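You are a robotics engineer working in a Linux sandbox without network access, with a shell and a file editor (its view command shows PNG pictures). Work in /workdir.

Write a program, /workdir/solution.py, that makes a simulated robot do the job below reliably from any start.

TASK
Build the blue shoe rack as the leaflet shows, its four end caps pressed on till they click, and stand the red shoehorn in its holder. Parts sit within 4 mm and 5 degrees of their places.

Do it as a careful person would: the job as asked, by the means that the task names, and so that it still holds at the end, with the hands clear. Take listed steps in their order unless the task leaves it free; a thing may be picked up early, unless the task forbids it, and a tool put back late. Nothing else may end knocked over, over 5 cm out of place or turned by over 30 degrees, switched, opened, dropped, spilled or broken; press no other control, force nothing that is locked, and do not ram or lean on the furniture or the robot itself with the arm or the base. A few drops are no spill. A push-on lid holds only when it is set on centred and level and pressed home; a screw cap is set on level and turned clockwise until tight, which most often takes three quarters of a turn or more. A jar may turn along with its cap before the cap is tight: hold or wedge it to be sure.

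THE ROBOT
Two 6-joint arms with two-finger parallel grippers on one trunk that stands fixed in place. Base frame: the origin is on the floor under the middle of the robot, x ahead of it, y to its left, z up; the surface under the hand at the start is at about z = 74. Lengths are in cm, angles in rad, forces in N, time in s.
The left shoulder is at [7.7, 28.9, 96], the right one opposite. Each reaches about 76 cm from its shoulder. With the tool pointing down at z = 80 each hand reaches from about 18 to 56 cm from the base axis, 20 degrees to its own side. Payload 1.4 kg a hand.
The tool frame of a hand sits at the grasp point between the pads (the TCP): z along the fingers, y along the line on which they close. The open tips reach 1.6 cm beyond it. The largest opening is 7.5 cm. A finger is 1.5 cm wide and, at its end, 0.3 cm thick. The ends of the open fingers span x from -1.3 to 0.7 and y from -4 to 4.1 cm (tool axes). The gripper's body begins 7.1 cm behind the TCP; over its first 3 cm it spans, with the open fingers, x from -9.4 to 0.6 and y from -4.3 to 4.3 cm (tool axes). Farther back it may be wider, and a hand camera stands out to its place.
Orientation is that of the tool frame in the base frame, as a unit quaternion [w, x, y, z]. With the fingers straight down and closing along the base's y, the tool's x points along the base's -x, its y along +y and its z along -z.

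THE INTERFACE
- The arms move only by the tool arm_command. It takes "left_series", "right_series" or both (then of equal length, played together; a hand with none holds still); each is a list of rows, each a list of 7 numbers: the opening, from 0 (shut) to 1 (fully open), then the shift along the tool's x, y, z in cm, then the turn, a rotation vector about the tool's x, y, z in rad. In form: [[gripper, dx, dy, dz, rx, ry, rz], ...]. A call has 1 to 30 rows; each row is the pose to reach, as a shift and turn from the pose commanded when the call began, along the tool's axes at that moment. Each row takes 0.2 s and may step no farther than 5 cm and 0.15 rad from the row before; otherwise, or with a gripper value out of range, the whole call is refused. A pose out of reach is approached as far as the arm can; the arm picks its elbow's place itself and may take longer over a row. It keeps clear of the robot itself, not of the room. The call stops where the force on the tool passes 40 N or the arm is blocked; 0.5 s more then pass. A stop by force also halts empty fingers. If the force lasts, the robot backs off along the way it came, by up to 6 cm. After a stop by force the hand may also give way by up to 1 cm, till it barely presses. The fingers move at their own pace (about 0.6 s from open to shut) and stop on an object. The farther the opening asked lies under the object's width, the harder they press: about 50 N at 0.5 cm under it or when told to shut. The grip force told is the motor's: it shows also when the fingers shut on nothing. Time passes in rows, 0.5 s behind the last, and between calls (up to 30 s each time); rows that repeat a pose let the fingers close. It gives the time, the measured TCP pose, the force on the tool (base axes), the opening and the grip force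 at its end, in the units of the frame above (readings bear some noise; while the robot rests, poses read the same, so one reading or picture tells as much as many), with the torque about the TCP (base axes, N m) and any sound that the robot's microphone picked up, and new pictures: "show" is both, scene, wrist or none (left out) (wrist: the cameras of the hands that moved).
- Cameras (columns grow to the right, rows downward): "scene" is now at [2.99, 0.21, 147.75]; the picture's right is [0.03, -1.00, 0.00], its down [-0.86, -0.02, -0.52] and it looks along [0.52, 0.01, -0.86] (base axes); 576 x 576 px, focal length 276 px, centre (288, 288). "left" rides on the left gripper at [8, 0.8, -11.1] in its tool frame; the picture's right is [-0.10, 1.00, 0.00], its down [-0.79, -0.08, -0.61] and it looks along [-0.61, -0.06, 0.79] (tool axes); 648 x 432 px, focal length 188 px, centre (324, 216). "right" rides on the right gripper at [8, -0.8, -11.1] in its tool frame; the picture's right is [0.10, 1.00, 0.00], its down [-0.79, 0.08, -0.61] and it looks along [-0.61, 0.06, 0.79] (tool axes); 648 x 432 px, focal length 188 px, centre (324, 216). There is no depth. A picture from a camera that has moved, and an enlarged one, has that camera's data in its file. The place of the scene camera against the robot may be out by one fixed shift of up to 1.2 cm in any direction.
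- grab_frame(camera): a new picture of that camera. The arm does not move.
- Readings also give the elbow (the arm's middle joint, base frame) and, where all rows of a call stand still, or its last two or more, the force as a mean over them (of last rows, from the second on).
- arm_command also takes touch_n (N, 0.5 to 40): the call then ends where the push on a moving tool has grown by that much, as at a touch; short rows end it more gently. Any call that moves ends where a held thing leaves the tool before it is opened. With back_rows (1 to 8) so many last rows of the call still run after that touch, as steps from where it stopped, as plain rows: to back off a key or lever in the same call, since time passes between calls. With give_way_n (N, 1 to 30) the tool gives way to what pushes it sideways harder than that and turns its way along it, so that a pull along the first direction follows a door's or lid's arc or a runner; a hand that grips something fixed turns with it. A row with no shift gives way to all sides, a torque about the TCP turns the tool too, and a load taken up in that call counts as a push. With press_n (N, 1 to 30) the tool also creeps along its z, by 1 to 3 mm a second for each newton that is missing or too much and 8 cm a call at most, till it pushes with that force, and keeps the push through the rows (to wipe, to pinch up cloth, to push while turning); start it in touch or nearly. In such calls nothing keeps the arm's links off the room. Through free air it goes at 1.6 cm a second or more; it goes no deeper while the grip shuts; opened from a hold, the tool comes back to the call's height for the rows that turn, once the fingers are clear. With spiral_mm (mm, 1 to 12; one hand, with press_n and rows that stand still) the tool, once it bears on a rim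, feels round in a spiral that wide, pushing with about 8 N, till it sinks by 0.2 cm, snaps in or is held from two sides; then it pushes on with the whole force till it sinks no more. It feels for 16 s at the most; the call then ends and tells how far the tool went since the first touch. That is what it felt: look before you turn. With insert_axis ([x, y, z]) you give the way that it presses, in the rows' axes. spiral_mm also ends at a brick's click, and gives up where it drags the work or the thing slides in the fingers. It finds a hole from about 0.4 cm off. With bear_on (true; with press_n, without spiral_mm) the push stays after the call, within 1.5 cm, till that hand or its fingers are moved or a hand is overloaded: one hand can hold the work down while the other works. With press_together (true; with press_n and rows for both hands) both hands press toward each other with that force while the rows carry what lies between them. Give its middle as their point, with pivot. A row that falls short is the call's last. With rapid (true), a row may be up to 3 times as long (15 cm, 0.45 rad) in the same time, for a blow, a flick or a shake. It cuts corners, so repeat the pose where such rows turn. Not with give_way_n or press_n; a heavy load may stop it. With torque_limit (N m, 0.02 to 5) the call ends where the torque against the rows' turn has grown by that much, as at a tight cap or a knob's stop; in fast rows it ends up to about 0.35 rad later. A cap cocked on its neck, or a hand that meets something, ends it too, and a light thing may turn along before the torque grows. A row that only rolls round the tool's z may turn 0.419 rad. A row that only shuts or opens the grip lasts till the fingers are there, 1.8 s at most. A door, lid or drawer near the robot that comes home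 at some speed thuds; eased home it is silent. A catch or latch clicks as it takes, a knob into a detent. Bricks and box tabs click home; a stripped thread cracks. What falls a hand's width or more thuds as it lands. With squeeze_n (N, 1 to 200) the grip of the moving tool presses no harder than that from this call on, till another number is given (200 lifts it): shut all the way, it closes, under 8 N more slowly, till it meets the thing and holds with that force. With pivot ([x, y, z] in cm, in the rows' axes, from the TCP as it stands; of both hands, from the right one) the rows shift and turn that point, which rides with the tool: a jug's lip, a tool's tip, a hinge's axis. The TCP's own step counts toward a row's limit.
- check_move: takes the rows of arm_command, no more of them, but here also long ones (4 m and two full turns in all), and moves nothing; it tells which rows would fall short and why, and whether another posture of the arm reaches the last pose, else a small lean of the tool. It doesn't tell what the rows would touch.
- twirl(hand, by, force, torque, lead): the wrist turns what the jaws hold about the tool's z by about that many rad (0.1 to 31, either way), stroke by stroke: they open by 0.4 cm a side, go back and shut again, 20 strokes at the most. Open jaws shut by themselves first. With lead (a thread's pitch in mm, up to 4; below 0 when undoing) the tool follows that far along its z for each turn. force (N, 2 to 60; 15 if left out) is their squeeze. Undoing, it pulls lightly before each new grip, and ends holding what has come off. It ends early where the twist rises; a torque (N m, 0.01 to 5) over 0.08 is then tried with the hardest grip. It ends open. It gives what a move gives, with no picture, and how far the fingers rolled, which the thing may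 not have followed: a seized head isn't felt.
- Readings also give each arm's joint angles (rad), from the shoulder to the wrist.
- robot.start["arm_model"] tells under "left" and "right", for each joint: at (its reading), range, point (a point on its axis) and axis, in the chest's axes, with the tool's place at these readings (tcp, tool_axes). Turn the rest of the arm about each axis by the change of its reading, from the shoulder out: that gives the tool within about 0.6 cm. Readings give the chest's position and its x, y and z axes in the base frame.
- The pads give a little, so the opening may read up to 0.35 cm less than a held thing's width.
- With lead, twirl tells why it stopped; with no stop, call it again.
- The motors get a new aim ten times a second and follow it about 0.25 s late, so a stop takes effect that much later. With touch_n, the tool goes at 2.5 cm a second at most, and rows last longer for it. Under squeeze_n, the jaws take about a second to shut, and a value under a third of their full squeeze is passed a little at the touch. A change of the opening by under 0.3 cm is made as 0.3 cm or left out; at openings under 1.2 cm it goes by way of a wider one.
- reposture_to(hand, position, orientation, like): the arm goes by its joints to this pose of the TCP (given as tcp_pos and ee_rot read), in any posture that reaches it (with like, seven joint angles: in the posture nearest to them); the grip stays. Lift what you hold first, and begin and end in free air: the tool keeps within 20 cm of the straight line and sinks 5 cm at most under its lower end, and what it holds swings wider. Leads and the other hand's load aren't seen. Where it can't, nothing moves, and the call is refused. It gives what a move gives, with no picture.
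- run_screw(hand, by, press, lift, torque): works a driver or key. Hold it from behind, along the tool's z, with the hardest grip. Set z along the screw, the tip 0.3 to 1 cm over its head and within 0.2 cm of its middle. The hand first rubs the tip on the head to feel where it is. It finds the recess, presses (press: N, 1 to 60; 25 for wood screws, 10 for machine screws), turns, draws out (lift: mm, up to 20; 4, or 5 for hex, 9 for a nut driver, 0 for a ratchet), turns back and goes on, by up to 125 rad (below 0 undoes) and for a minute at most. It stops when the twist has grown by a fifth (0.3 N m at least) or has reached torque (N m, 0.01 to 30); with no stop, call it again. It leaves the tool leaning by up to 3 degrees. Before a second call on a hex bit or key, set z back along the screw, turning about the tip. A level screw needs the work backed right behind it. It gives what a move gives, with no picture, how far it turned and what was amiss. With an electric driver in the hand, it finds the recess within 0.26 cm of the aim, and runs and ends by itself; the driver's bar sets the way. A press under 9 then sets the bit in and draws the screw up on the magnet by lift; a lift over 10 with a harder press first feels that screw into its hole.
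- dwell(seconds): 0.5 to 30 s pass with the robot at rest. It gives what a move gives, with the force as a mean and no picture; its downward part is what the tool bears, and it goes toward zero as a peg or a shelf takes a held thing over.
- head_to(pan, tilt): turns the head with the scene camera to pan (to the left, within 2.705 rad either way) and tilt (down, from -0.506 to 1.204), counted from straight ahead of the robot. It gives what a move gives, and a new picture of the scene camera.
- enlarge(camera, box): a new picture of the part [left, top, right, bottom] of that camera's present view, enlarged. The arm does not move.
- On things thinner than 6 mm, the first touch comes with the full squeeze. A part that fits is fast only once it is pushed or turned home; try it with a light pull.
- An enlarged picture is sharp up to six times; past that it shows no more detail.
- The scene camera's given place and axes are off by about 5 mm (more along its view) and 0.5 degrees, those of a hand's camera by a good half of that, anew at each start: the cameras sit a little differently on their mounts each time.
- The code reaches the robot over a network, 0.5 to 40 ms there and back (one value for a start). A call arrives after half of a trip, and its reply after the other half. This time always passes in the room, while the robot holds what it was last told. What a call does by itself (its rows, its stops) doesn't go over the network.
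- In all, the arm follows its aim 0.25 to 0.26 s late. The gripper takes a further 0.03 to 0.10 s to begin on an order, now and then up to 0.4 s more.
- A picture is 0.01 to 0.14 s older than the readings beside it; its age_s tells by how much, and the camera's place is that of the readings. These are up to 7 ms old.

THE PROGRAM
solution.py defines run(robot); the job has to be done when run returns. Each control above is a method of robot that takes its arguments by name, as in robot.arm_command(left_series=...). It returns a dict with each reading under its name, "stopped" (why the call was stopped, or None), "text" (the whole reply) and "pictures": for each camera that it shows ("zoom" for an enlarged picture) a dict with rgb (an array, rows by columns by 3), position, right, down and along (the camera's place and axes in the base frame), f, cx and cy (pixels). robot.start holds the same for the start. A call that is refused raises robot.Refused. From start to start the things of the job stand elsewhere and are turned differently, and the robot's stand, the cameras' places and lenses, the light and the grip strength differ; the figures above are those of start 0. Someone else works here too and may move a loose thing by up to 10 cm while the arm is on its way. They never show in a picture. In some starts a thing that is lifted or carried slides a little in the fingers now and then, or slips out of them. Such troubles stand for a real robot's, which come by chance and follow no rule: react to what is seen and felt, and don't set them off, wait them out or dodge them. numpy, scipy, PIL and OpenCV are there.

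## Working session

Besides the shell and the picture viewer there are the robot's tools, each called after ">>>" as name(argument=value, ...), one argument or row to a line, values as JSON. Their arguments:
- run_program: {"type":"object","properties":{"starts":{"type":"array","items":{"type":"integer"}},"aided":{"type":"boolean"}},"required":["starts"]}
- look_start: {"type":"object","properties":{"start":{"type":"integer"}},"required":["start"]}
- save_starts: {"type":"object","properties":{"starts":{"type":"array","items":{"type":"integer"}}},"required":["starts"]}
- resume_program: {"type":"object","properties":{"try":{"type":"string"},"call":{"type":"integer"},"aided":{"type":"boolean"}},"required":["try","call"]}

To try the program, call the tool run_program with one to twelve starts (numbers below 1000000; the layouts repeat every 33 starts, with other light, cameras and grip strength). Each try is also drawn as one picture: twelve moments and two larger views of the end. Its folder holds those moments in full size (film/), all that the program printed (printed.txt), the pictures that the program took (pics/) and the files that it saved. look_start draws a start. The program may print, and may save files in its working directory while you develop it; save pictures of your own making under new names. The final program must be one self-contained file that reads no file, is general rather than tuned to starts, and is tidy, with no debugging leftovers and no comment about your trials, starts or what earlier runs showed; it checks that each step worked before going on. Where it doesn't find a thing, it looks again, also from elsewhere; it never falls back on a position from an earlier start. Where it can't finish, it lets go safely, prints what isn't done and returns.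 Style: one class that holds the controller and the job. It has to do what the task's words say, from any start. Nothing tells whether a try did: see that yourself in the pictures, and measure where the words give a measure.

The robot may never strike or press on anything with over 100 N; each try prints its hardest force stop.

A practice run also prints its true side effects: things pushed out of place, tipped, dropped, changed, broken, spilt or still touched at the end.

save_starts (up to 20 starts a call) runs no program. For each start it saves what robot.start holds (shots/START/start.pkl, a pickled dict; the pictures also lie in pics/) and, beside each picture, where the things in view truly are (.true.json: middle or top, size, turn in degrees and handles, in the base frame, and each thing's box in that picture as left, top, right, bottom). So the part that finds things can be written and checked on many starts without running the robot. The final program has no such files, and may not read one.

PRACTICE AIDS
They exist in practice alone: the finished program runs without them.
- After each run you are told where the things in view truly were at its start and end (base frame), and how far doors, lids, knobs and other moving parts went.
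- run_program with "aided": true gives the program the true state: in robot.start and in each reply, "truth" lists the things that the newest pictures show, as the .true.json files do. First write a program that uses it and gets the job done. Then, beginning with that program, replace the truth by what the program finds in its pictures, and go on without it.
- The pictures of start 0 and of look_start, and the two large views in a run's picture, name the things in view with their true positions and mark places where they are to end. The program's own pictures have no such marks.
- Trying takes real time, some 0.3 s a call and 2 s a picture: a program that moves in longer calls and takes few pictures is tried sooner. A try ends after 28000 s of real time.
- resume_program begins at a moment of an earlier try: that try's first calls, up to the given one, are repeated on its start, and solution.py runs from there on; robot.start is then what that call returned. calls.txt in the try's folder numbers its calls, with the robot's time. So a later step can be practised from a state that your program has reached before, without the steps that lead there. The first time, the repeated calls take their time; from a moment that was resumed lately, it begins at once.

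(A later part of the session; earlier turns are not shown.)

```bash
cd /workdir && cat src/e_plan.py src/e_find.py
```

```text
# ---------------------------------------------------------------- grips and paths

def grip(place, heading, tilt, depth, lean=0.0):
    """The tool's pose in the frame of a part whose place lies depth in front of the tool's centre point."""
    return pose(place) @ turned(1, lean) @ tool((0, 0, 0), heading, tilt) @ pose((0, 0, -depth))


def shallow(radius, tilt):
    """The depth of a grip on a lying rod that keeps the finger tips just off the table."""
    return 1.65 - (radius - 0.2 - 0.55 * abs(np.cos(tilt))) / abs(np.sin(tilt))


def rail_grips():
    firm = [(grip((0, 0, z), 0, tilt, 0.6), abs(z) / 3) for z in (-3, 0, 3) for tilt in degrees(50, 130, 10)]
    lying = [(grip((0, 0, z), 0, tilt, shallow(RAIL_RADIUS, tilt)), 6 + abs(z) / 2)
             for z in (-6, -3, 0, 3, 6) for tilt in degrees(50, 130, 20)]
    return firm + lying


def post_grips():
    firm = [(grip((0, 0, z), 0, np.radians(tilt), 0.3), 4 * (z > SHOULDER))
            for z, tilt in ((17.1, 15), (17.1, 30), (13.6, 28), (13.2, 36), (12.4, 44), (11.5, 51), (11, 58))]
    lying = [(grip((0, 0, z), 0, tilt, shallow(0.78, tilt)), 6 + abs(z - 11) / 2)
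             for z in (7, 11, 13.5) for tilt in np.radians([-58, -45, 56, 63, 70, 90, 110, 130])]
    return firm + lying


def frame_grips():
    """Across an upright frame, across one that lies on another face, and by a tooth of one that lies far off."""
    upright = [(grip((0, y, 1.42), heading, tilt, 0.8 + 1.7 * abs(lean), lean), (y / 6) ** 2 + (6 + 8 * abs(lean)) * (lean != 0))
               for y in (-7.8, -4, 0, 4, 7.8) for heading in ACROSS for tilt in degrees(-20, 50, 10)
               for lean in np.radians([-25, -15, 0, 15, 25])]
    tipped = [(grip((0, y, FRAME_TOP / 2), heading, tilt, 1.55, -roll), 12 + (y / 4) ** 2)
              for y in (-7.8, -4, 0, 4, 7.8) for heading in ACROSS for tilt in degrees(-15, 45, 15) for roll in FRAME.rolls[1:]]
    tooth = [(grip((x, y, z), heading, np.radians(tilt), 1.65), 10 + abs(y) / 4) for y in (-4, 0, 4)
             for x, z, heading, tilt in ((-0.6, 2.05, 0, 45), (-0.55, 2.1, 0, 55), (-0.5, 2.1, 0, 65),
                                         (-1.7, 2.1, np.pi, 45), (-1.6, 2.43, np.pi, 55), (-1.53, 2.68, np.pi, 62))]
    return upright + tipped + tooth


class Kind:
    """A kind of part and how it is handled.

    width    what the fingers close on; they come with the given opening
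    depth    how far it is lowered from the mouth of its seat
    grips    tool poses in its frame, each with a cost
    turns    the poses in which it looks the same
    joints   the points at which it meets the rack
    play     how exactly it has to be lined up
    shove    how far the arm may push on against it at the mouth
    caught   how deep it has to be in to be let go
    match    the share of its edges that has to be found while it is held
    release  its pose, from its seat, when the fingers open by spare
    """

    def __init__(self, name, shape, width, opening, depth, grips, turns=np.eye(4)[None], joints=((0, 0, 0),),
                 play=0.12, shove=0.5, caught=0.7, match=0.35, spare=1.0, release=np.eye(4)):
        self.name, self.shape, self.width, self.opening, self.depth = name, shape, width, opening, depth
        self.grips, self.costs = (np.array(column) for column in zip(*grips))
        self.turns, self.joints, self.rise, self.slack = turns, joints, depth + 2, width + spare
        self.play, self.shove, self.caught, self.match, self.release = play, shove, caught, match, release


ACROSS, LYING, SPINS = (-np.pi / 2, np.pi / 2), turned(1, np.pi / 2), turned(2, degrees(0, 345, 15))
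BASES = Kind("foot", FOOT, 2.59, 4.6, 4.5,
             [(grip((x, y, 2.0), heading, tilt, 0.5), abs(y) / 8) for x in (-SPAN, SPAN) for y in (-7.8, 0, 7.8)
              for heading in ACROSS for tilt in degrees(0, 40, 20)])
RAILS = Kind("rail", RAIL, 1.3, 2.7, NOTCH_DEPTH, rail_grips(), np.concatenate([SPINS, turned(0, np.pi) @ SPINS]),
             joints=[(0, 0, -RAIL_HALF), (0, 0, RAIL_HALF)])
POSTS = Kind("post", POST, 1.5, 3.3, FOOT_TOP - FLOOR, post_grips(), SPINS, play=0.07, shove=0.27, caught=1.1)
FRAMES = Kind("side frame", FRAME, 2.59, 3.85, POST_LENGTH - SHOULDER, frame_grips(),
              joints=[(0, -PITCH, 0), (0, PITCH, 0)], caught=1.4, match=0.72)
CAPS = Kind("end cap", CAP, 2.0, 3.8, POST_LENGTH - SHOULDER - FRAME_TOP,
            [(grip((0, 0, 1.15), 0, tilt, 0.95), 0) for tilt in np.radians([0, 10, 20, 30, 38, 44, 50])]
            + [(grip((0, 0, 1.5), heading, tilt, 1.35), 5) for tilt in np.radians([51, 54.5]) for heading in degrees(-5, 5, 5)]
            + [(grip((0, 0, 1.05), 0, tilt, 1.1), 4) for tilt in degrees(58, 340, 12)], SPINS)
HORNS = Kind("shoehorn", HORN, 0.7, 2.8, FOOT_TOP - FLOOR - 1.4,
             [(grip((0.25, 0, 13.9), heading, tilt, 0.9), 0) for heading in ACROSS for tilt in degrees(-30, 40, 10)],
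             play=0.09, shove=0.27, spare=0.65, release=pose((0.02, 0, 1.4)) @ turned(1, 0.055))


class Seat:
    """The place T, in the foot's frame, of a part of a kind. It rests on parts of the kind bearer, or on the foot."""

    def __init__(self, kind, T, bearer=None):
        self.kind, self.T, self.bearer, self.part = kind, T, bearer, None


def leaflet_steps():
    shelf = FLOOR + SHOULDER
    lower, upper = (top - NOTCH_DEPTH + RAIL_RADIUS for top in (FOOT_TOP, shelf + FRAME_TOP))
    return {"lower rails": [Seat(RAILS, pose((0, y, lower)) @ LYING) for y in NOTCHES],
            "posts": [Seat(POSTS, pose((x, y, FLOOR))) for x, y in HOLES],
            "side frames": [Seat(FRAMES, flat(x, 0, shelf, np.pi * (x < 0)), POSTS) for x in (-SPAN, SPAN)],
            "end caps": [Seat(CAPS, pose((x, y, shelf + FRAME_TOP)), POSTS) for x, y in HOLES],
            "upper rails": [Seat(RAILS, pose((0, y, upper)) @ LYING, FRAMES) for y in NOTCHES],
            "shoehorn": [Seat(HORNS, pose((*SLOT, FLOOR)))]}


BACK_OFF = pose((0, 0, -5.0))


class Room:
    """What an arm has to keep clear of: the table, the blocks of some bodies, and some balls.

    least holds the smallest allowed margin of the joints, gap at the fingers and gap round the arm.
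    """
    FAR, ROOMY, TIGHT = 8.0, (0.05, 0.08, 0.5), (0.0, -0.2, -0.2)
    rng = np.random.default_rng(0)

    def __init__(self, bodies, balls=(), least=ROOMY):
        self.least = least
        self.blocks = [(body.world() @ pose(block.mean(0)), (block[1] - block[0]) / 2)
                       for body in bodies for block in body.shape.blocks]
        self.blocks += [(pose(ball[:3]), np.full(3, 0.9 * ball[3])) for ball in balls]

    def distance(self, points):
        """How far points are from the nearest block, up to FAR."""
        cloud = points.reshape(-1, 3).T.astype(np.float32, order="C")
        best = np.full(cloud.shape[1], self.FAR ** 2, np.float32)
        low, high = cloud.min(1, initial=1e3) - self.FAR, cloud.max(1, initial=-1e3) + self.FAR
        for T, half in self.blocks:
            extent = np.abs(T[:3, :3]) @ half
            if (T[:3, 3] + extent > low).all() and (T[:3, 3] - extent < high).all():
                back = inv(T).astype(np.float32)
                outside = np.abs(back[:3, :3] @ cloud + back[:3, 3:]) - half.astype(np.float32)[:, None]
                best = np.minimum(best, np.square(np.maximum(outside, 0)).sum(0))
        return np.sqrt(best).reshape(points.shape[:-1])

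    def gap_to(self, centres, radii):
        """The least gap between each set of balls and the table or a block."""
        return (np.minimum(self.distance(centres), centres[..., 2] - TABLE) - radii).min(-1)

    def clearance(self, arm, q, hand):
        """The least gap round the arm, with the balls hand in its tool's frame, for each set of joint angles."""
        return np.minimum(self.gap_to(*arm.body_balls(q)) - 0.5, self.gap_to(apply(arm.forward(q), hand[:, :3]), hand[:, 3]))

    def strain(self, arm, tools, opening):
        """A cost for each tool pose that grows near the joints' limits and near things, and is infinite at them."""
        costs = np.full(tools.shape[:-2], np.inf)
        near = (tools[..., 2, 2] < -0.3) & (arm.inverse(tools)[1] > -0.25)
        margin = arm.inverse(arm.read_pose(tools[near]))[1]
        near[near] = margin > self.least[0]
        fingers = arm.finger_balls(opening)
        slack = np.stack([margin[margin > self.least[0]], self.gap_to(apply(tools[near], fingers[:, :3]), fingers[:, 3]),
                          self.gap_to(*arm.body_balls(arm.inverse(tools[near])[0]))], -1)
        slack = (slack - self.least) / (np.array([0.35, 0.6, 3.0]) - self.least)
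        costs[near] = np.where(slack.min(1) > 0, 3 * np.square(1 - slack.clip(0, 1)).sum(1), np.inf)
        return costs

    def station(self, arm, kind, tools, opening):
        """The cost of taking or leaving a part with each tool pose: open fingers back off, shut ones rise."""
        costs = self.strain(arm, tools, opening)
        for legs, width in ((tools @ BACK_OFF, opening), (raised(tools, kind.rise), kind.width), (tools, kind.width),
                            (tools @ pose(BACK_OFF[:3, 3] / 2), opening), (raised(tools, kind.rise / 2), kind.width)):
            alive = np.isfinite(costs)
            costs[alive] = np.maximum(costs[alive], self.strain(arm, legs[alive], width))
        return costs + 3 * (1 + tools[..., 2, 2]) + 6 * tools[..., 2, 1] ** 2

    def stances(self, arm, kind, T, opening, wanted=slice(None)):
        """For each wanted grip on a part at T, the least cost over the part's turns and the tool's pose for it."""
        tools = T @ kind.turns[:, None] @ kind.grips
        costs = np.full(tools.shape[:2], np.inf)
        costs[:, wanted] = self.station(arm, kind, tools[:, wanted], opening)
        return costs.min(0), tools[costs.argmin(0), np.arange(len(kind.grips))]

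    def way_out(self, arm, q, hand):
        """Joint angles that lead upward from q in small steps, each as clear of things and of the joints' limits as may be."""
        way, pointing = [q], arm.forward(q)[:3, 2]
        for _ in range(8):
            trials = way[-1] + 3 * unit(self.rng.normal(size=(120, 6))) / arm.STRIDE
            tools = arm.forward(trials)
            merits = 0.6 * tools[:, 2, 3] + 20 * tools[:, :3, 2] @ pointing + 10 * arm.inverse(tools)[1].clip(max=0.2)
            way.append(trials[np.argmax(merits + self.clearance(arm, trials, hand))])
        return way[1:]

    def path(self, arm, start, goal, hand, berth):
        """Joint angles between which straight moves lead from start to goal, giving everything a berth, or None.

        The shortest route through some random nodes is checked, and the nodes of each blocked route get a toll.
        """
        ends = np.array([start, goal])
        gaps = self.clearance(arm, ends, hand)

        def free(q):
            needed = (gaps - 0.2 + 0.12 * size((q[:, None] - ends) * arm.STRIDE)).min(1)
            return self.clearance(arm, q, hand) > np.minimum(needed, berth)

        def open_between(a, b):
            if (a, b) not in known:
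                count = int(size((nodes[b] - nodes[a]) * arm.STRIDE) / 1.5) + 5
                known[a, b] = known[b, a] = free(np.linspace(nodes[a], nodes[b], count)).all()
            return known[a, b]

        nodes, known = np.vstack([ends, arm.PARK]), {}
        trials = raised(arm.forward(ends)[:, None], np.array([3.0, 7, 12, 18, 25])).reshape(-1, 4, 4)
        for spread in (5, 9, 14, 20, 25):
            along = arm.forward(start + self.rng.uniform(-0.3, 1.3, (40, 1)).clip(0, 1) * (goal - start))
            along = along @ step(self.rng.normal(0, spread / 60, (40, 6)) * [0, 0, 0, 1, 1, 1])
            along = shifted(along, spread * self.rng.uniform((-1.5, -1, 0), (0.5, 1, 2), (40, 3)))
            q, margin = arm.inverse(np.concatenate([trials, along]))
            nodes, trials = np.vstack([nodes, q[(margin > 0.15) & free(q)]]), trials[:0]
            lengths = size((nodes[:, None] - nodes) * arm.STRIDE) + 8
            for _ in range(80):
                blocked = np.zeros_like(lengths)
                for pair, passable in known.items():
                    blocked[pair] = not passable
                graph = csr_matrix((lengths + 2 * blocked.sum(0)) * (1 - blocked))
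                route = route_to(1, csgraph.dijkstra(graph, indices=0, return_predecessors=True)[1])
                if route[0] != 0:
                    break
                if all(open_between(*pair) for pair in chain(route)):
                    return list(nodes[route])
            nodes = np.vstack([nodes, *(self.way_out(arm, end, hand) for end in ends)])
        return None


def route_to(node, predecessors):
    route = [node]
    while predecessors[route[0]] >= 0:
        route.insert(0, predecessors[route[0]])
    return route


# ---------------------------------------------------------------- finding things on the table

class Chart:
    """A picture laid out on the table's plane: rows go along x, columns along y."""
    CELL = 0.4
    GRID = np.stack(np.meshgrid(np.arange(16, 92, CELL), np.arange(-70, 66, CELL), indexing="ij"), -1)

    def __init__(self, view, known):
        self.view = view
        self.covered = view.silhouette(known, 0.25)

    def level(self, height):
        return np.dstack([self.GRID, np.full(self.GRID.shape[:2], TABLE + height)])

    def laid_out(self, image, height):
        """The image's values at a height over the table, and where they are free to be seen."""
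        pixels, depth = self.view.project(self.level(height))
        free = self.view.shows(pixels) & (depth > 2) & (View.sample(self.covered.astype(np.float32), pixels) < 0.5)
        screened = hidden(self.view.camera.world()[:3, 3], self.level(height).reshape(-1, 3), [], self.view.balls * [1, 1, 1, 0.8])
        return View.sample(image, pixels), free & ~screened.reshape(free.shape)

    def stencil(self, shape, T):
        """Weights that favour the shape's colour on its footprint and the lack of it a little way off."""
        half = int((size(apply(T, shape.hull)[:, :2]).max() + 3) / self.CELL)
        inside = np.zeros((2 * half + 1,) * 2, np.uint8)
        for block in shape.blocks:
            cells = apply(T, corners(*block))[:, 1::-1] / self.CELL + half
            cv2.fillConvexPoly(inside, cv2.convexHull(np.rint(16 * cells).astype(np.int32)), 1, shift=4)
        away = ndimage.distance_transform_edt(1 - inside) * self.CELL
        around = (away > 1.2) & (away < 2.4)
        return (inside / inside.sum() - around / around.sum()).astype(np.float32)

    def likeness(self, colour, height):
        """How much each cell looks like a thing of a colour. A grey rod has a light streak beside a dark one."""
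        tint, free = self.laid_out(self.view.colour(colour), height)
        if colour == "grey":
            streaks = ndimage.white_tophat(tint, 4), ndimage.black_tophat(tint, 5)
            tint = np.minimum(*(ndimage.maximum_filter(streak, 3) for streak in streaks)) / 0.3
        return np.where(free, np.clip(1.5 * tint - 0.3, 0, 1), 0.15).astype(np.float32)

    def places(self, shape, count, room):
        """The likeliest level poses on the table for a shape to lie in, clear of the blocks of a room."""
        rest, yaws = shape.resting(shape.rolls[0]), [0.0] if shape is CAP else degrees(0, 177, 3)
        tint = self.likeness(shape.colour, apply(rest, shape.middle)[2])
        scores = np.stack([cv2.filter2D(tint, -1, self.stencil(shape, turned(2, yaw) @ rest)) for yaw in yaws])
        berth, least = (2.0, 0.1) if shape.colour == "grey" else (0.5, 0.17)
        best = scores.max(0) * (room.distance(self.level(1)) > berth)
        for _ in range(count):
            cell = np.unravel_index(best.argmax(), best.shape)
            if best[cell] > least:
                place = flat(*self.GRID[cell], TABLE, yaws[scores[:, cell[0], cell[1]].argmax()])
                reach = np.maximum(np.ptp(apply(rest, shape.hull), axis=0)[:2] / 2.5, 1.8)
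                best[size((self.GRID - self.GRID[cell]) @ place[:2, :2] / reach) < 1] = 0
                yield place

    def wall(self, start):
        """The dark line in which the table meets a wall to the right of y = start, as a pose on that line."""
        light, free = self.laid_out(self.view.colour("grey"), 0)
        xs, ys = self.GRID[:, 0, 0] - 45, self.GRID[0, :, 1]
        dip = np.minimum(np.roll(light, 6, 1), np.roll(light, -6, 1)) - ndimage.uniform_filter(light, 3)
        dip = ndimage.minimum_filter(free, 13) * np.tanh(dip.clip(0) / 0.3)
        lines = [(y, yaw) for y in ys[ys < start] for yaw in degrees(-15, 15, 0.5)]
        cells = np.rint((np.array([y + xs * np.tan(yaw) for y, yaw in lines]) - ys[0]) / self.CELL).astype(int)
        scores = dip[np.arange(len(xs)), cells.clip(0, len(ys) - 1)].mean(1)
        y, yaw = lines[scores.argmax()]
        return flat(45, y, TABLE, yaw)

    def leaflet(self):
        """The near edge of the largest white sheet, as a pose in its middle."""
        light, free = self.laid_out(self.view.colour("grey"), 0)
        ahead = np.abs(self.GRID[..., 1]) < 40
        excess = light - np.median(light[free & ahead & (self.GRID[..., 0] > 45)])
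        white = ahead & (excess > 0.55 * np.percentile(excess[free & ahead], 97))
        patches = ndimage.label(ndimage.binary_closing(ndimage.binary_opening(white, np.ones((2, 5))), np.ones((5, 13))))[0]
        sheet = patches == np.bincount(patches[patches > 0], minlength=1).argmax()
        columns = np.flatnonzero(sheet.any(0))
        xs, ys = self.GRID[sheet.argmax(0)[columns], columns].T
        slope = np.median((xs[20:] - xs[:-20]) / (ys[20:] - ys[:-20]))
        x = np.percentile(xs - slope * ys, 30)
        first, last = ys[np.abs(xs - slope * ys - x) < 3][[0, -1]]
        return flat(x + slope * (first + last) / 2, (first + last) / 2, TABLE, -np.arctan(slope))
```

```bash
cd /workdir && cat src/c_fit.py
```

```text
# ---------------------------------------------------------------- fitting shapes to pictures

class Body:
    """A pose relative to a parent (or to the room), with the shape that rides on it."""

    def __init__(self, T, shape=None, parent=None, kind=None):
        self.T, self.shape, self.parent, self.kind, self.slots = T, shape, parent, kind, None

    def world(self):
        return self.parent.world() @ self.T if self.parent else self.T

    def middle(self):
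        return apply(self.world(), self.shape.middle)

    def hull(self):
        return apply(self.world(), self.shape.hull)

    def lineage(self):
        return [self] + (self.parent.lineage() if self.parent else [])

    def put(self, T, parent=None):
        """Sets the pose in the room, and what the body moves with from now on."""
        self.T, self.parent = inv(parent.world()) @ T if parent else T, parent

    def basis(self):
        """How the pose moves with the body's estimated numbers."""
        return np.eye(6)

    def nudge(self, by):
        self.T = self.T @ step(by)


class Belief:
    """The joint covariance of all that is estimated: the poses of things and cameras, and the arms' errors."""

    def __init__(self):
        self.P, self.bodies = np.zeros((0, 0)), []

    def add(self, body, spread=(0,) * 6):
        body.slots = len(self.P) + np.arange(len(spread))
        self.P = block_diag(self.P, np.diag(np.square(spread)))
        self.bodies.append(body)
        return body

    def fade(self, slots, kept):
        self.P[slots] *= kept
        self.P[:, slots] *= kept

    def doubt(self, body, spread, frame=None, afresh=False):
        """Adds doubt of three shifts and three turns, in the axes of frame or else level about the body's middle."""
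        slots = body.slots[-6:]
        if afresh:
            self.fade(slots, 0)
        A = adjoint(inv(body.world()) @ (pose(body.middle()) if frame is None else frame)) * spread
        self.P[np.ix_(slots, slots)] += A @ A.T

    def attach(self, body, parent):
        """Lets the body, where it is now, move with another parent."""
        M, back = np.eye(len(self.P)), inv(body.world())
        M[body.slots] = 0
        for sign, nodes in ((1, body.lineage()), (-1, parent.lineage() if parent else [])):
            for node in nodes:
                M[np.ix_(body.slots, node.slots)] += sign * adjoint(back @ node.world()) @ node.basis()
        self.P = M @ self.P @ M.T
        body.put(body.world(), parent)

    def basis(self, bodies):
        G = np.zeros((6 * len(bodies), len(self.P)))
        for k, body in enumerate(bodies):
            G[6 * k:6 * k + 6, body.slots] = body.basis()
        return G

    def update(self, G, spread, offset, information):
        gain = self.P @ G.T
        change = gain @ np.linalg.solve(spread, offset)
        self.P -= gain @ np.linalg.solve(np.eye(len(G)) + information @ spread, information) @ gain.T
        self.P = (self.P + self.P.T) / 2
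        for body in self.bodies:
            body.nudge(change[body.slots])


class View:
    """A picture, the body of the camera that took it, and the bodies and balls that may block its sight."""

    def __init__(self, picture, camera, solids=(), balls=np.zeros((0, 4))):
        self.camera, self.solids, self.balls, self.f = camera, list(solids), balls, float(picture["f"])
        self.centre = np.array([picture["cx"], picture["cy"]], float) - 0.5
        self.rgb = cv2.GaussianBlur(np.asarray(picture["rgb"], np.float32), (0, 0), 0.7)
        self.size = np.array(self.rgb.shape[1::-1])
        self.balanced = self.rgb / self.grey_cast()
        self.maps = {}

    def grey_cast(self):
        pixels = self.rgb[::4, ::4].reshape(-1, 3) + 1
        tint = pixels / pixels.mean(1, keepdims=True)
        grey = (np.ptp(tint, axis=1) < 0.45) & (tint[:, 2] < 1.1) & (pixels.mean(1) > 0.5 * pixels.mean())
        return np.median(tint[grey], axis=0).astype(np.float32) if grey.sum() > 50 else np.ones(3, np.float32)

    def colour(self, name):
        """How much each pixel has of a colour: about 0 for none and 1 for the full colour."""
        if name not in self.maps:
            r, g, b = np.moveaxis(self.balanced, 2, 0)
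            total = r + g + b + 25
            if name == "blue":
                self.maps[name] = (b - r) / total / 0.3
            elif name == "red":
                self.maps[name] = (r - 2 * g + b) / total / 0.4
            elif name == "wood":
                self.maps[name] = (np.minimum(r - b, 2.5 * (g - b))) / total / 0.2
            else:
                self.maps[name] = np.log(total) / 0.7
        return self.maps[name]

    def project(self, points):
        local = apply(inv(self.camera.world()), points)
        depth = np.maximum(local[..., 2], 0.5)
        return self.centre + self.f * local[..., :2] / depth[..., None], local[..., 2]

    def shows(self, pixels, border=3):
        return ((pixels > border) & (pixels < self.size - 1 - border)).all(-1)

    @staticmethod
    def sample(image, pixels):
        grid = np.ascontiguousarray(pixels, np.float32).reshape(len(pixels), -1, 2)
        found = cv2.remap(image, grid, None, cv2.INTER_LINEAR, borderMode=cv2.BORDER_REPLICATE)
        return found.reshape(pixels.shape[:-1] + image.shape[2:])

    def edge_maps(self, name, blur):
        """The strength of a colour's edges for six directions, widened by blur pixels."""
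        if (name, blur) not in self.maps:
            image = cv2.GaussianBlur(self.colour(name), (0, 0), max(0.6, 0.3 * blur))
            scale = max(1.0, 0.4 * blur) / 8
            gx, gy = cv2.Sobel(image, cv2.CV_32F, 1, 0, scale=scale), cv2.Sobel(image, cv2.CV_32F, 0, 1, scale=scale)
            size = np.hypot(gx, gy) + 1e-6
            strength = np.tanh(size / 0.1)
            self.maps[name, blur] = np.stack([
                cv2.GaussianBlur(strength * (((gx * np.cos(a) + gy * np.sin(a)) / size) ** 4 - 0.2), (0, 0), blur)
                for a in np.arange(6, dtype=np.float32) * np.float32(np.pi / 6)])
        return self.maps[name, blur]

    def silhouette(self, bodies, border=0):
        """The pixels that the bodies cover, and those within a border of cm round them."""
        mask = np.zeros(self.rgb.shape[:2], np.uint8)
        for body in bodies:
            for solid in body.shape.solids:
                pixels, depth = self.project(apply(body.world(), solid))
                if depth.min() > 1:
                    outline = cv2.convexHull(np.rint(pixels).astype(np.int32))
                    cv2.fillConvexPoly(mask, outline, 1)
                    cv2.polylines(mask, [outline], True, 1, max(1, int(2 * border * self.f / depth.mean())))
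        return mask > 0


def hidden(eye, points, bodies, balls):
    """Which points have one of the balls, or a solid of the bodies, between them and the eye."""
    rays, far = unit(points - eye), size(points - eye)

    def behind(centres, radii):
        along = np.clip(rays @ (centres - eye).T, 0, far[:, None])
        return (size(centres - eye) ** 2 - 2 * along * (rays @ (centres - eye).T) + along ** 2 < radii ** 2).any(1)

    covered = behind(balls[:, :3], balls[:, 3])
    for body in bodies:
        near = np.flatnonzero(behind(body.middle()[None], body.shape.radius) & ~covered)
        back = inv(body.world())
        start, way = apply(back, eye), (rays[near] * (far[near, None] - 0.12)) @ back[:3, :3].T
        for planes in body.shape.planes if len(near) else ():
            height, slope = planes[:, :3] @ start + planes[:, 3] + 0.002, way @ planes[:, :3].T
            at = -height / np.where(np.abs(slope) < 1e-9, 1e-9, slope)
            covered[near] |= np.where(slope < 0, at, 0).max(1) < np.where(slope >= 0, at, 1).min(1).clip(max=1)
    return covered


class Fit:
    """Moves bodies and cameras, within their doubt, until the targets' edges lie on edges in the pictures."""
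    MODEL_ERROR = np.array([0.008, 0.008, 0.008, 0.0004, 0.0004, 0.0004])
    rng = np.random.default_rng(0)

    def __init__(self, belief, views, targets):
        self.belief, self.views, self.targets = belief, views, targets
        nodes = [node for body in targets + [view.camera for view in views] for node in body.lineage()]
        self.free = [node for node in dict.fromkeys(nodes) if node.slots is not None]
        self.prior = [body.T for body in self.free]
        self.basis = belief.basis(self.free)
        self.spread = self.basis @ belief.P @ self.basis.T + np.diag(np.tile(self.MODEL_ERROR ** 2, len(self.free)))
        self.stiffness, self.information = np.linalg.inv(self.spread), 0 * self.spread
        self.matches = []

    def offset(self):
        return np.concatenate([gap(T, body.T) for T, body in zip(self.prior, self.free)])

    def move(self, by):
        for k, body in enumerate(self.free):
            body.T = body.T @ step(by[6 * k:6 * k + 6])

    def undo(self):
        for T, body in zip(self.prior, self.free):
            body.T = T

    def accept(self):
        offset = self.offset()
        self.undo()
        self.belief.update(self.basis, self.spread, offset, self.information)

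    def solve(self, *wanted):
        """Refines the poses, as they are or else after coarse searches, and keeps the best match of the wanted."""
        def outcome():
            away = self.offset()
            score = np.mean([self.share(body, weighted=True) for body in wanted]) + self.share()
            return score - 0.002 * away @ self.stiffness @ away, [body.T for body in self.free], self.information, self.matches

        self.refine()
        best = outcome()
        for alone in [None, *(body for body in wanted if body.parent and body in self.free)] * 2:
            if all(self.share(body, weighted=True) > 0.84 for body in ([alone] if alone else wanted)):
                continue
            if not alone:
                self.undo()
            self.search(alone).refine()
            best = max(best, outcome(), key=lambda result: result[0])
            _, poses, self.information, self.matches = best
            for body, T in zip(self.free, poses):
                body.T = T
        return self

    def share(self, *bodies, weighted=False, least=12):
        """The share of the visible edge points, of these targets or of all, that lie on an edge in the pictures."""
        sets = [(good, weights ** weighted) for body, weights, good in self.matches if body in bodies or not bodies]
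        return sum(good @ weights for good, weights in sets) / max(sum(weights.sum() for _, weights in sets), least)

    def evidence(self):
        """By how much the edge points that are matched outweigh those that are not."""
        return sum(weights @ (good - 0.55) for _, weights, good in self.matches)

    def visible_edges(self, alone=None):
        for view in self.views:
            eye = view.camera.world()[:3, 3]
            for body in [alone] if alone else self.targets:
                T = body.world()
                edges = body.shape.outline(apply(inv(T), eye))
                pixels, depth = view.project(apply(T, edges[:, :3]))
                edges = edges[view.shows(pixels) & (depth > 2)]
                points = apply(T, edges[:, :3])
                across = size(np.cross(unit(points - eye), edges[:, 3:] @ T[:3, :3].T))
                solids = dict.fromkeys(view.solids + [body]) if view.solids else ()
                edges = edges[~hidden(eye, points, solids, view.balls) & (across > 0.2)]
                if len(edges):
                    yield view, body, edges

    def linearise(self, view, body, edges):
        """Pixels, image normals and depths of edge points, and how the pixels move with the free poses."""
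        T, C = body.world(), view.camera.world()
        points = apply(T, edges[:, :3])
        pixels, depth = view.project(points)
        slope = (view.f * C[:3, :2].T - (pixels - view.centre)[:, :, None] * C[:3, 2]) / depth[:, None, None]
        along = unit(np.einsum("nij,nj->ni", slope, edges[:, 3:] @ T[:3, :3].T))
        motion = np.zeros((len(points), 2, len(self.spread)))
        for k, node in enumerate(self.free):
            sign = (node in body.lineage()) - (node in view.camera.lineage())
            if sign:
                N = node.world()
                lever = np.cross((points - N[:3, 3])[:, None], slope)
                motion[:, :, 6 * k:6 * k + 6] = sign * np.concatenate([slope @ N[:3, :3], lever @ N[:3, :3]], 2)
        return pixels, along[:, ::-1] * [-1, 1], depth, motion

    def search(self, alone=None):
        """A coarse random search over the free poses, or that of one target alone, on ever sharper edge maps."""
        chosen = np.repeat([alone in (None, body) for body in self.free], 6)
        mean, covariance = -self.offset() * chosen, self.spread * np.outer(chosen, chosen)
        for _ in range(6):
            sets = []
            for view, body, edges in self.visible_edges(alone):
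                edges = self.rng.permutation(edges)[:200]
                pixels, normals, _, motion = self.linearise(view, body, edges)
                width = np.sqrt(((motion @ covariance) * motion).sum((1, 2)).mean())
                sets.append((view, body.shape, edges, pixels, normals, motion, width))
            if all(width < 2 for *_, width in sets):
                break
            trials = self.rng.multivariate_normal(mean, covariance, 1500, method="eigh").astype(np.float32)
            trials[0] = 0
            away = trials + self.offset()
            score = -0.3 * ((away @ self.stiffness) * away).sum(1)
            for view, shape, edges, pixels, normals, motion, width in sets:
                blur = 1.5 if width < 7 else 3 if width < 16 else 6
                moves = trials @ motion.reshape(-1, len(mean)).T.astype(np.float32)
                at = np.clip(np.rint(pixels + moves.reshape(len(trials), -1, 2)), 0, view.size - 1).astype(int)
                way = np.rint(np.arctan2(normals[:, 1], normals[:, 0]) / (np.pi / 6)).astype(int) % 6
                score += view.edge_maps(shape.colour, blur)[way, at[..., 1], at[..., 0]] @ shape.weights(edges) * max(1, blur / 2)
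            best = trials[np.argsort(-score)[:40]]
            centre = best[:8].mean(0)
            self.move(centre)
            mean, covariance = 0 * mean, 1.5 * (best - centre).T @ (best - centre) / len(best) + 0.02 * covariance
        return self

    @staticmethod
    def nearby_edges(view, colour, pixels, normals, reach):
        """For each point, the offsets along its normal and the strengths of the three best edges."""
        offsets = np.arange(-reach - 1, reach + 1.01, 0.5)
        grid = pixels[:, None] + offsets[None, :, None] * normals[:, None]
        along = normals[:, None, ::-1] * [-1, 1]
        profile = sum(view.sample(view.rgb, grid + s * along) for s in (-1, 0, 1)) / 3
        change = np.linalg.norm(profile[:, 2:] - profile[:, :-2], axis=2)
        level = np.linalg.norm(profile[:, 1:-1], axis=2) + 40
        left, mid, right = change[:, :-2], change[:, 1:-1], change[:, 2:]
        strength = np.where((mid > left) & (mid >= right) & view.shows(grid[:, 2:-2], 1), mid / level[:, 1:-1], 0)
        if colour != "grey":
            tint = np.clip(4 * view.sample(view.colour(colour), grid) - 0.8, 0, 1)
            farther = np.clip(4 * view.sample(view.colour(colour), 2 * grid - pixels[:, None]) - 0.8, 0, 0.4)
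            strength *= np.maximum(ndimage.maximum_filter1d(tint, 9, axis=1)[:, 2:-2], farther.max(1, keepdims=True))
        where = offsets[2:-2] + 0.25 * (left - right) / np.minimum(left - 2 * mid + right, -1e-6)
        best = np.argsort(-strength, axis=1)[:, :3]
        return np.take_along_axis(where, best, 1), np.take_along_axis(strength, best, 1)

    def refine(self):
        for reach in (5, 3, 2.5):
            sets, owners, self.matches = [], [], []
            for view, body, edges in self.visible_edges():
                owners.append((body, body.shape.weights(edges)))
                pixels, normals, depth, motion = self.linearise(view, body, edges)
                scale = view.f / depth
                wide = reach * max(1.0, np.median(scale) / 20)
                where, strength = self.nearby_edges(view, body.shape.colour, pixels, normals, np.ceil(wide))
                noise = np.hypot(0.4, 0.025 * scale)
                sets.append((np.einsum("ni,nik->nk", normals, motion), where, strength, noise, wide + 0 * noise))
            if not sets:
                break
            J, where, strength, noise, wide = (np.concatenate(column) for column in zip(*sets))
            trust = np.clip((strength - 0.015) / 0.05, 0, 1) * np.sqrt(strength / (strength[:, :1] + 1e-9))
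            pull, by = self.stiffness @ self.offset(), np.zeros(len(self.spread))
            for share in (0.5, 0.35, 0.25, 0.15, 0, 0):
                miss = where - (J @ by)[:, None]
                weights = trust / (1 + (miss / np.maximum(1.5 * noise, share * wide)[:, None]) ** 2) ** 2
                pick = weights.argmax(1)[:, None]
                weight = 0.25 * weights.max(1) / noise ** 2
                self.information = J.T @ (J * weight[:, None])
                wanted = J.T @ (weight * np.take_along_axis(where, pick, 1)[:, 0])
                by = np.linalg.solve(self.information + self.stiffness, wanted - pull)
            self.move(by)
            good = ((np.abs(where - (J @ by)[:, None]) < 2.2 * noise[:, None]) & (strength > 0.025)).any(1)
            good = np.split(good, np.cumsum([len(weights) for _, weights in owners]))
            self.matches = [(*owner, found) for owner, found in zip(owners, good)]
        return self
```

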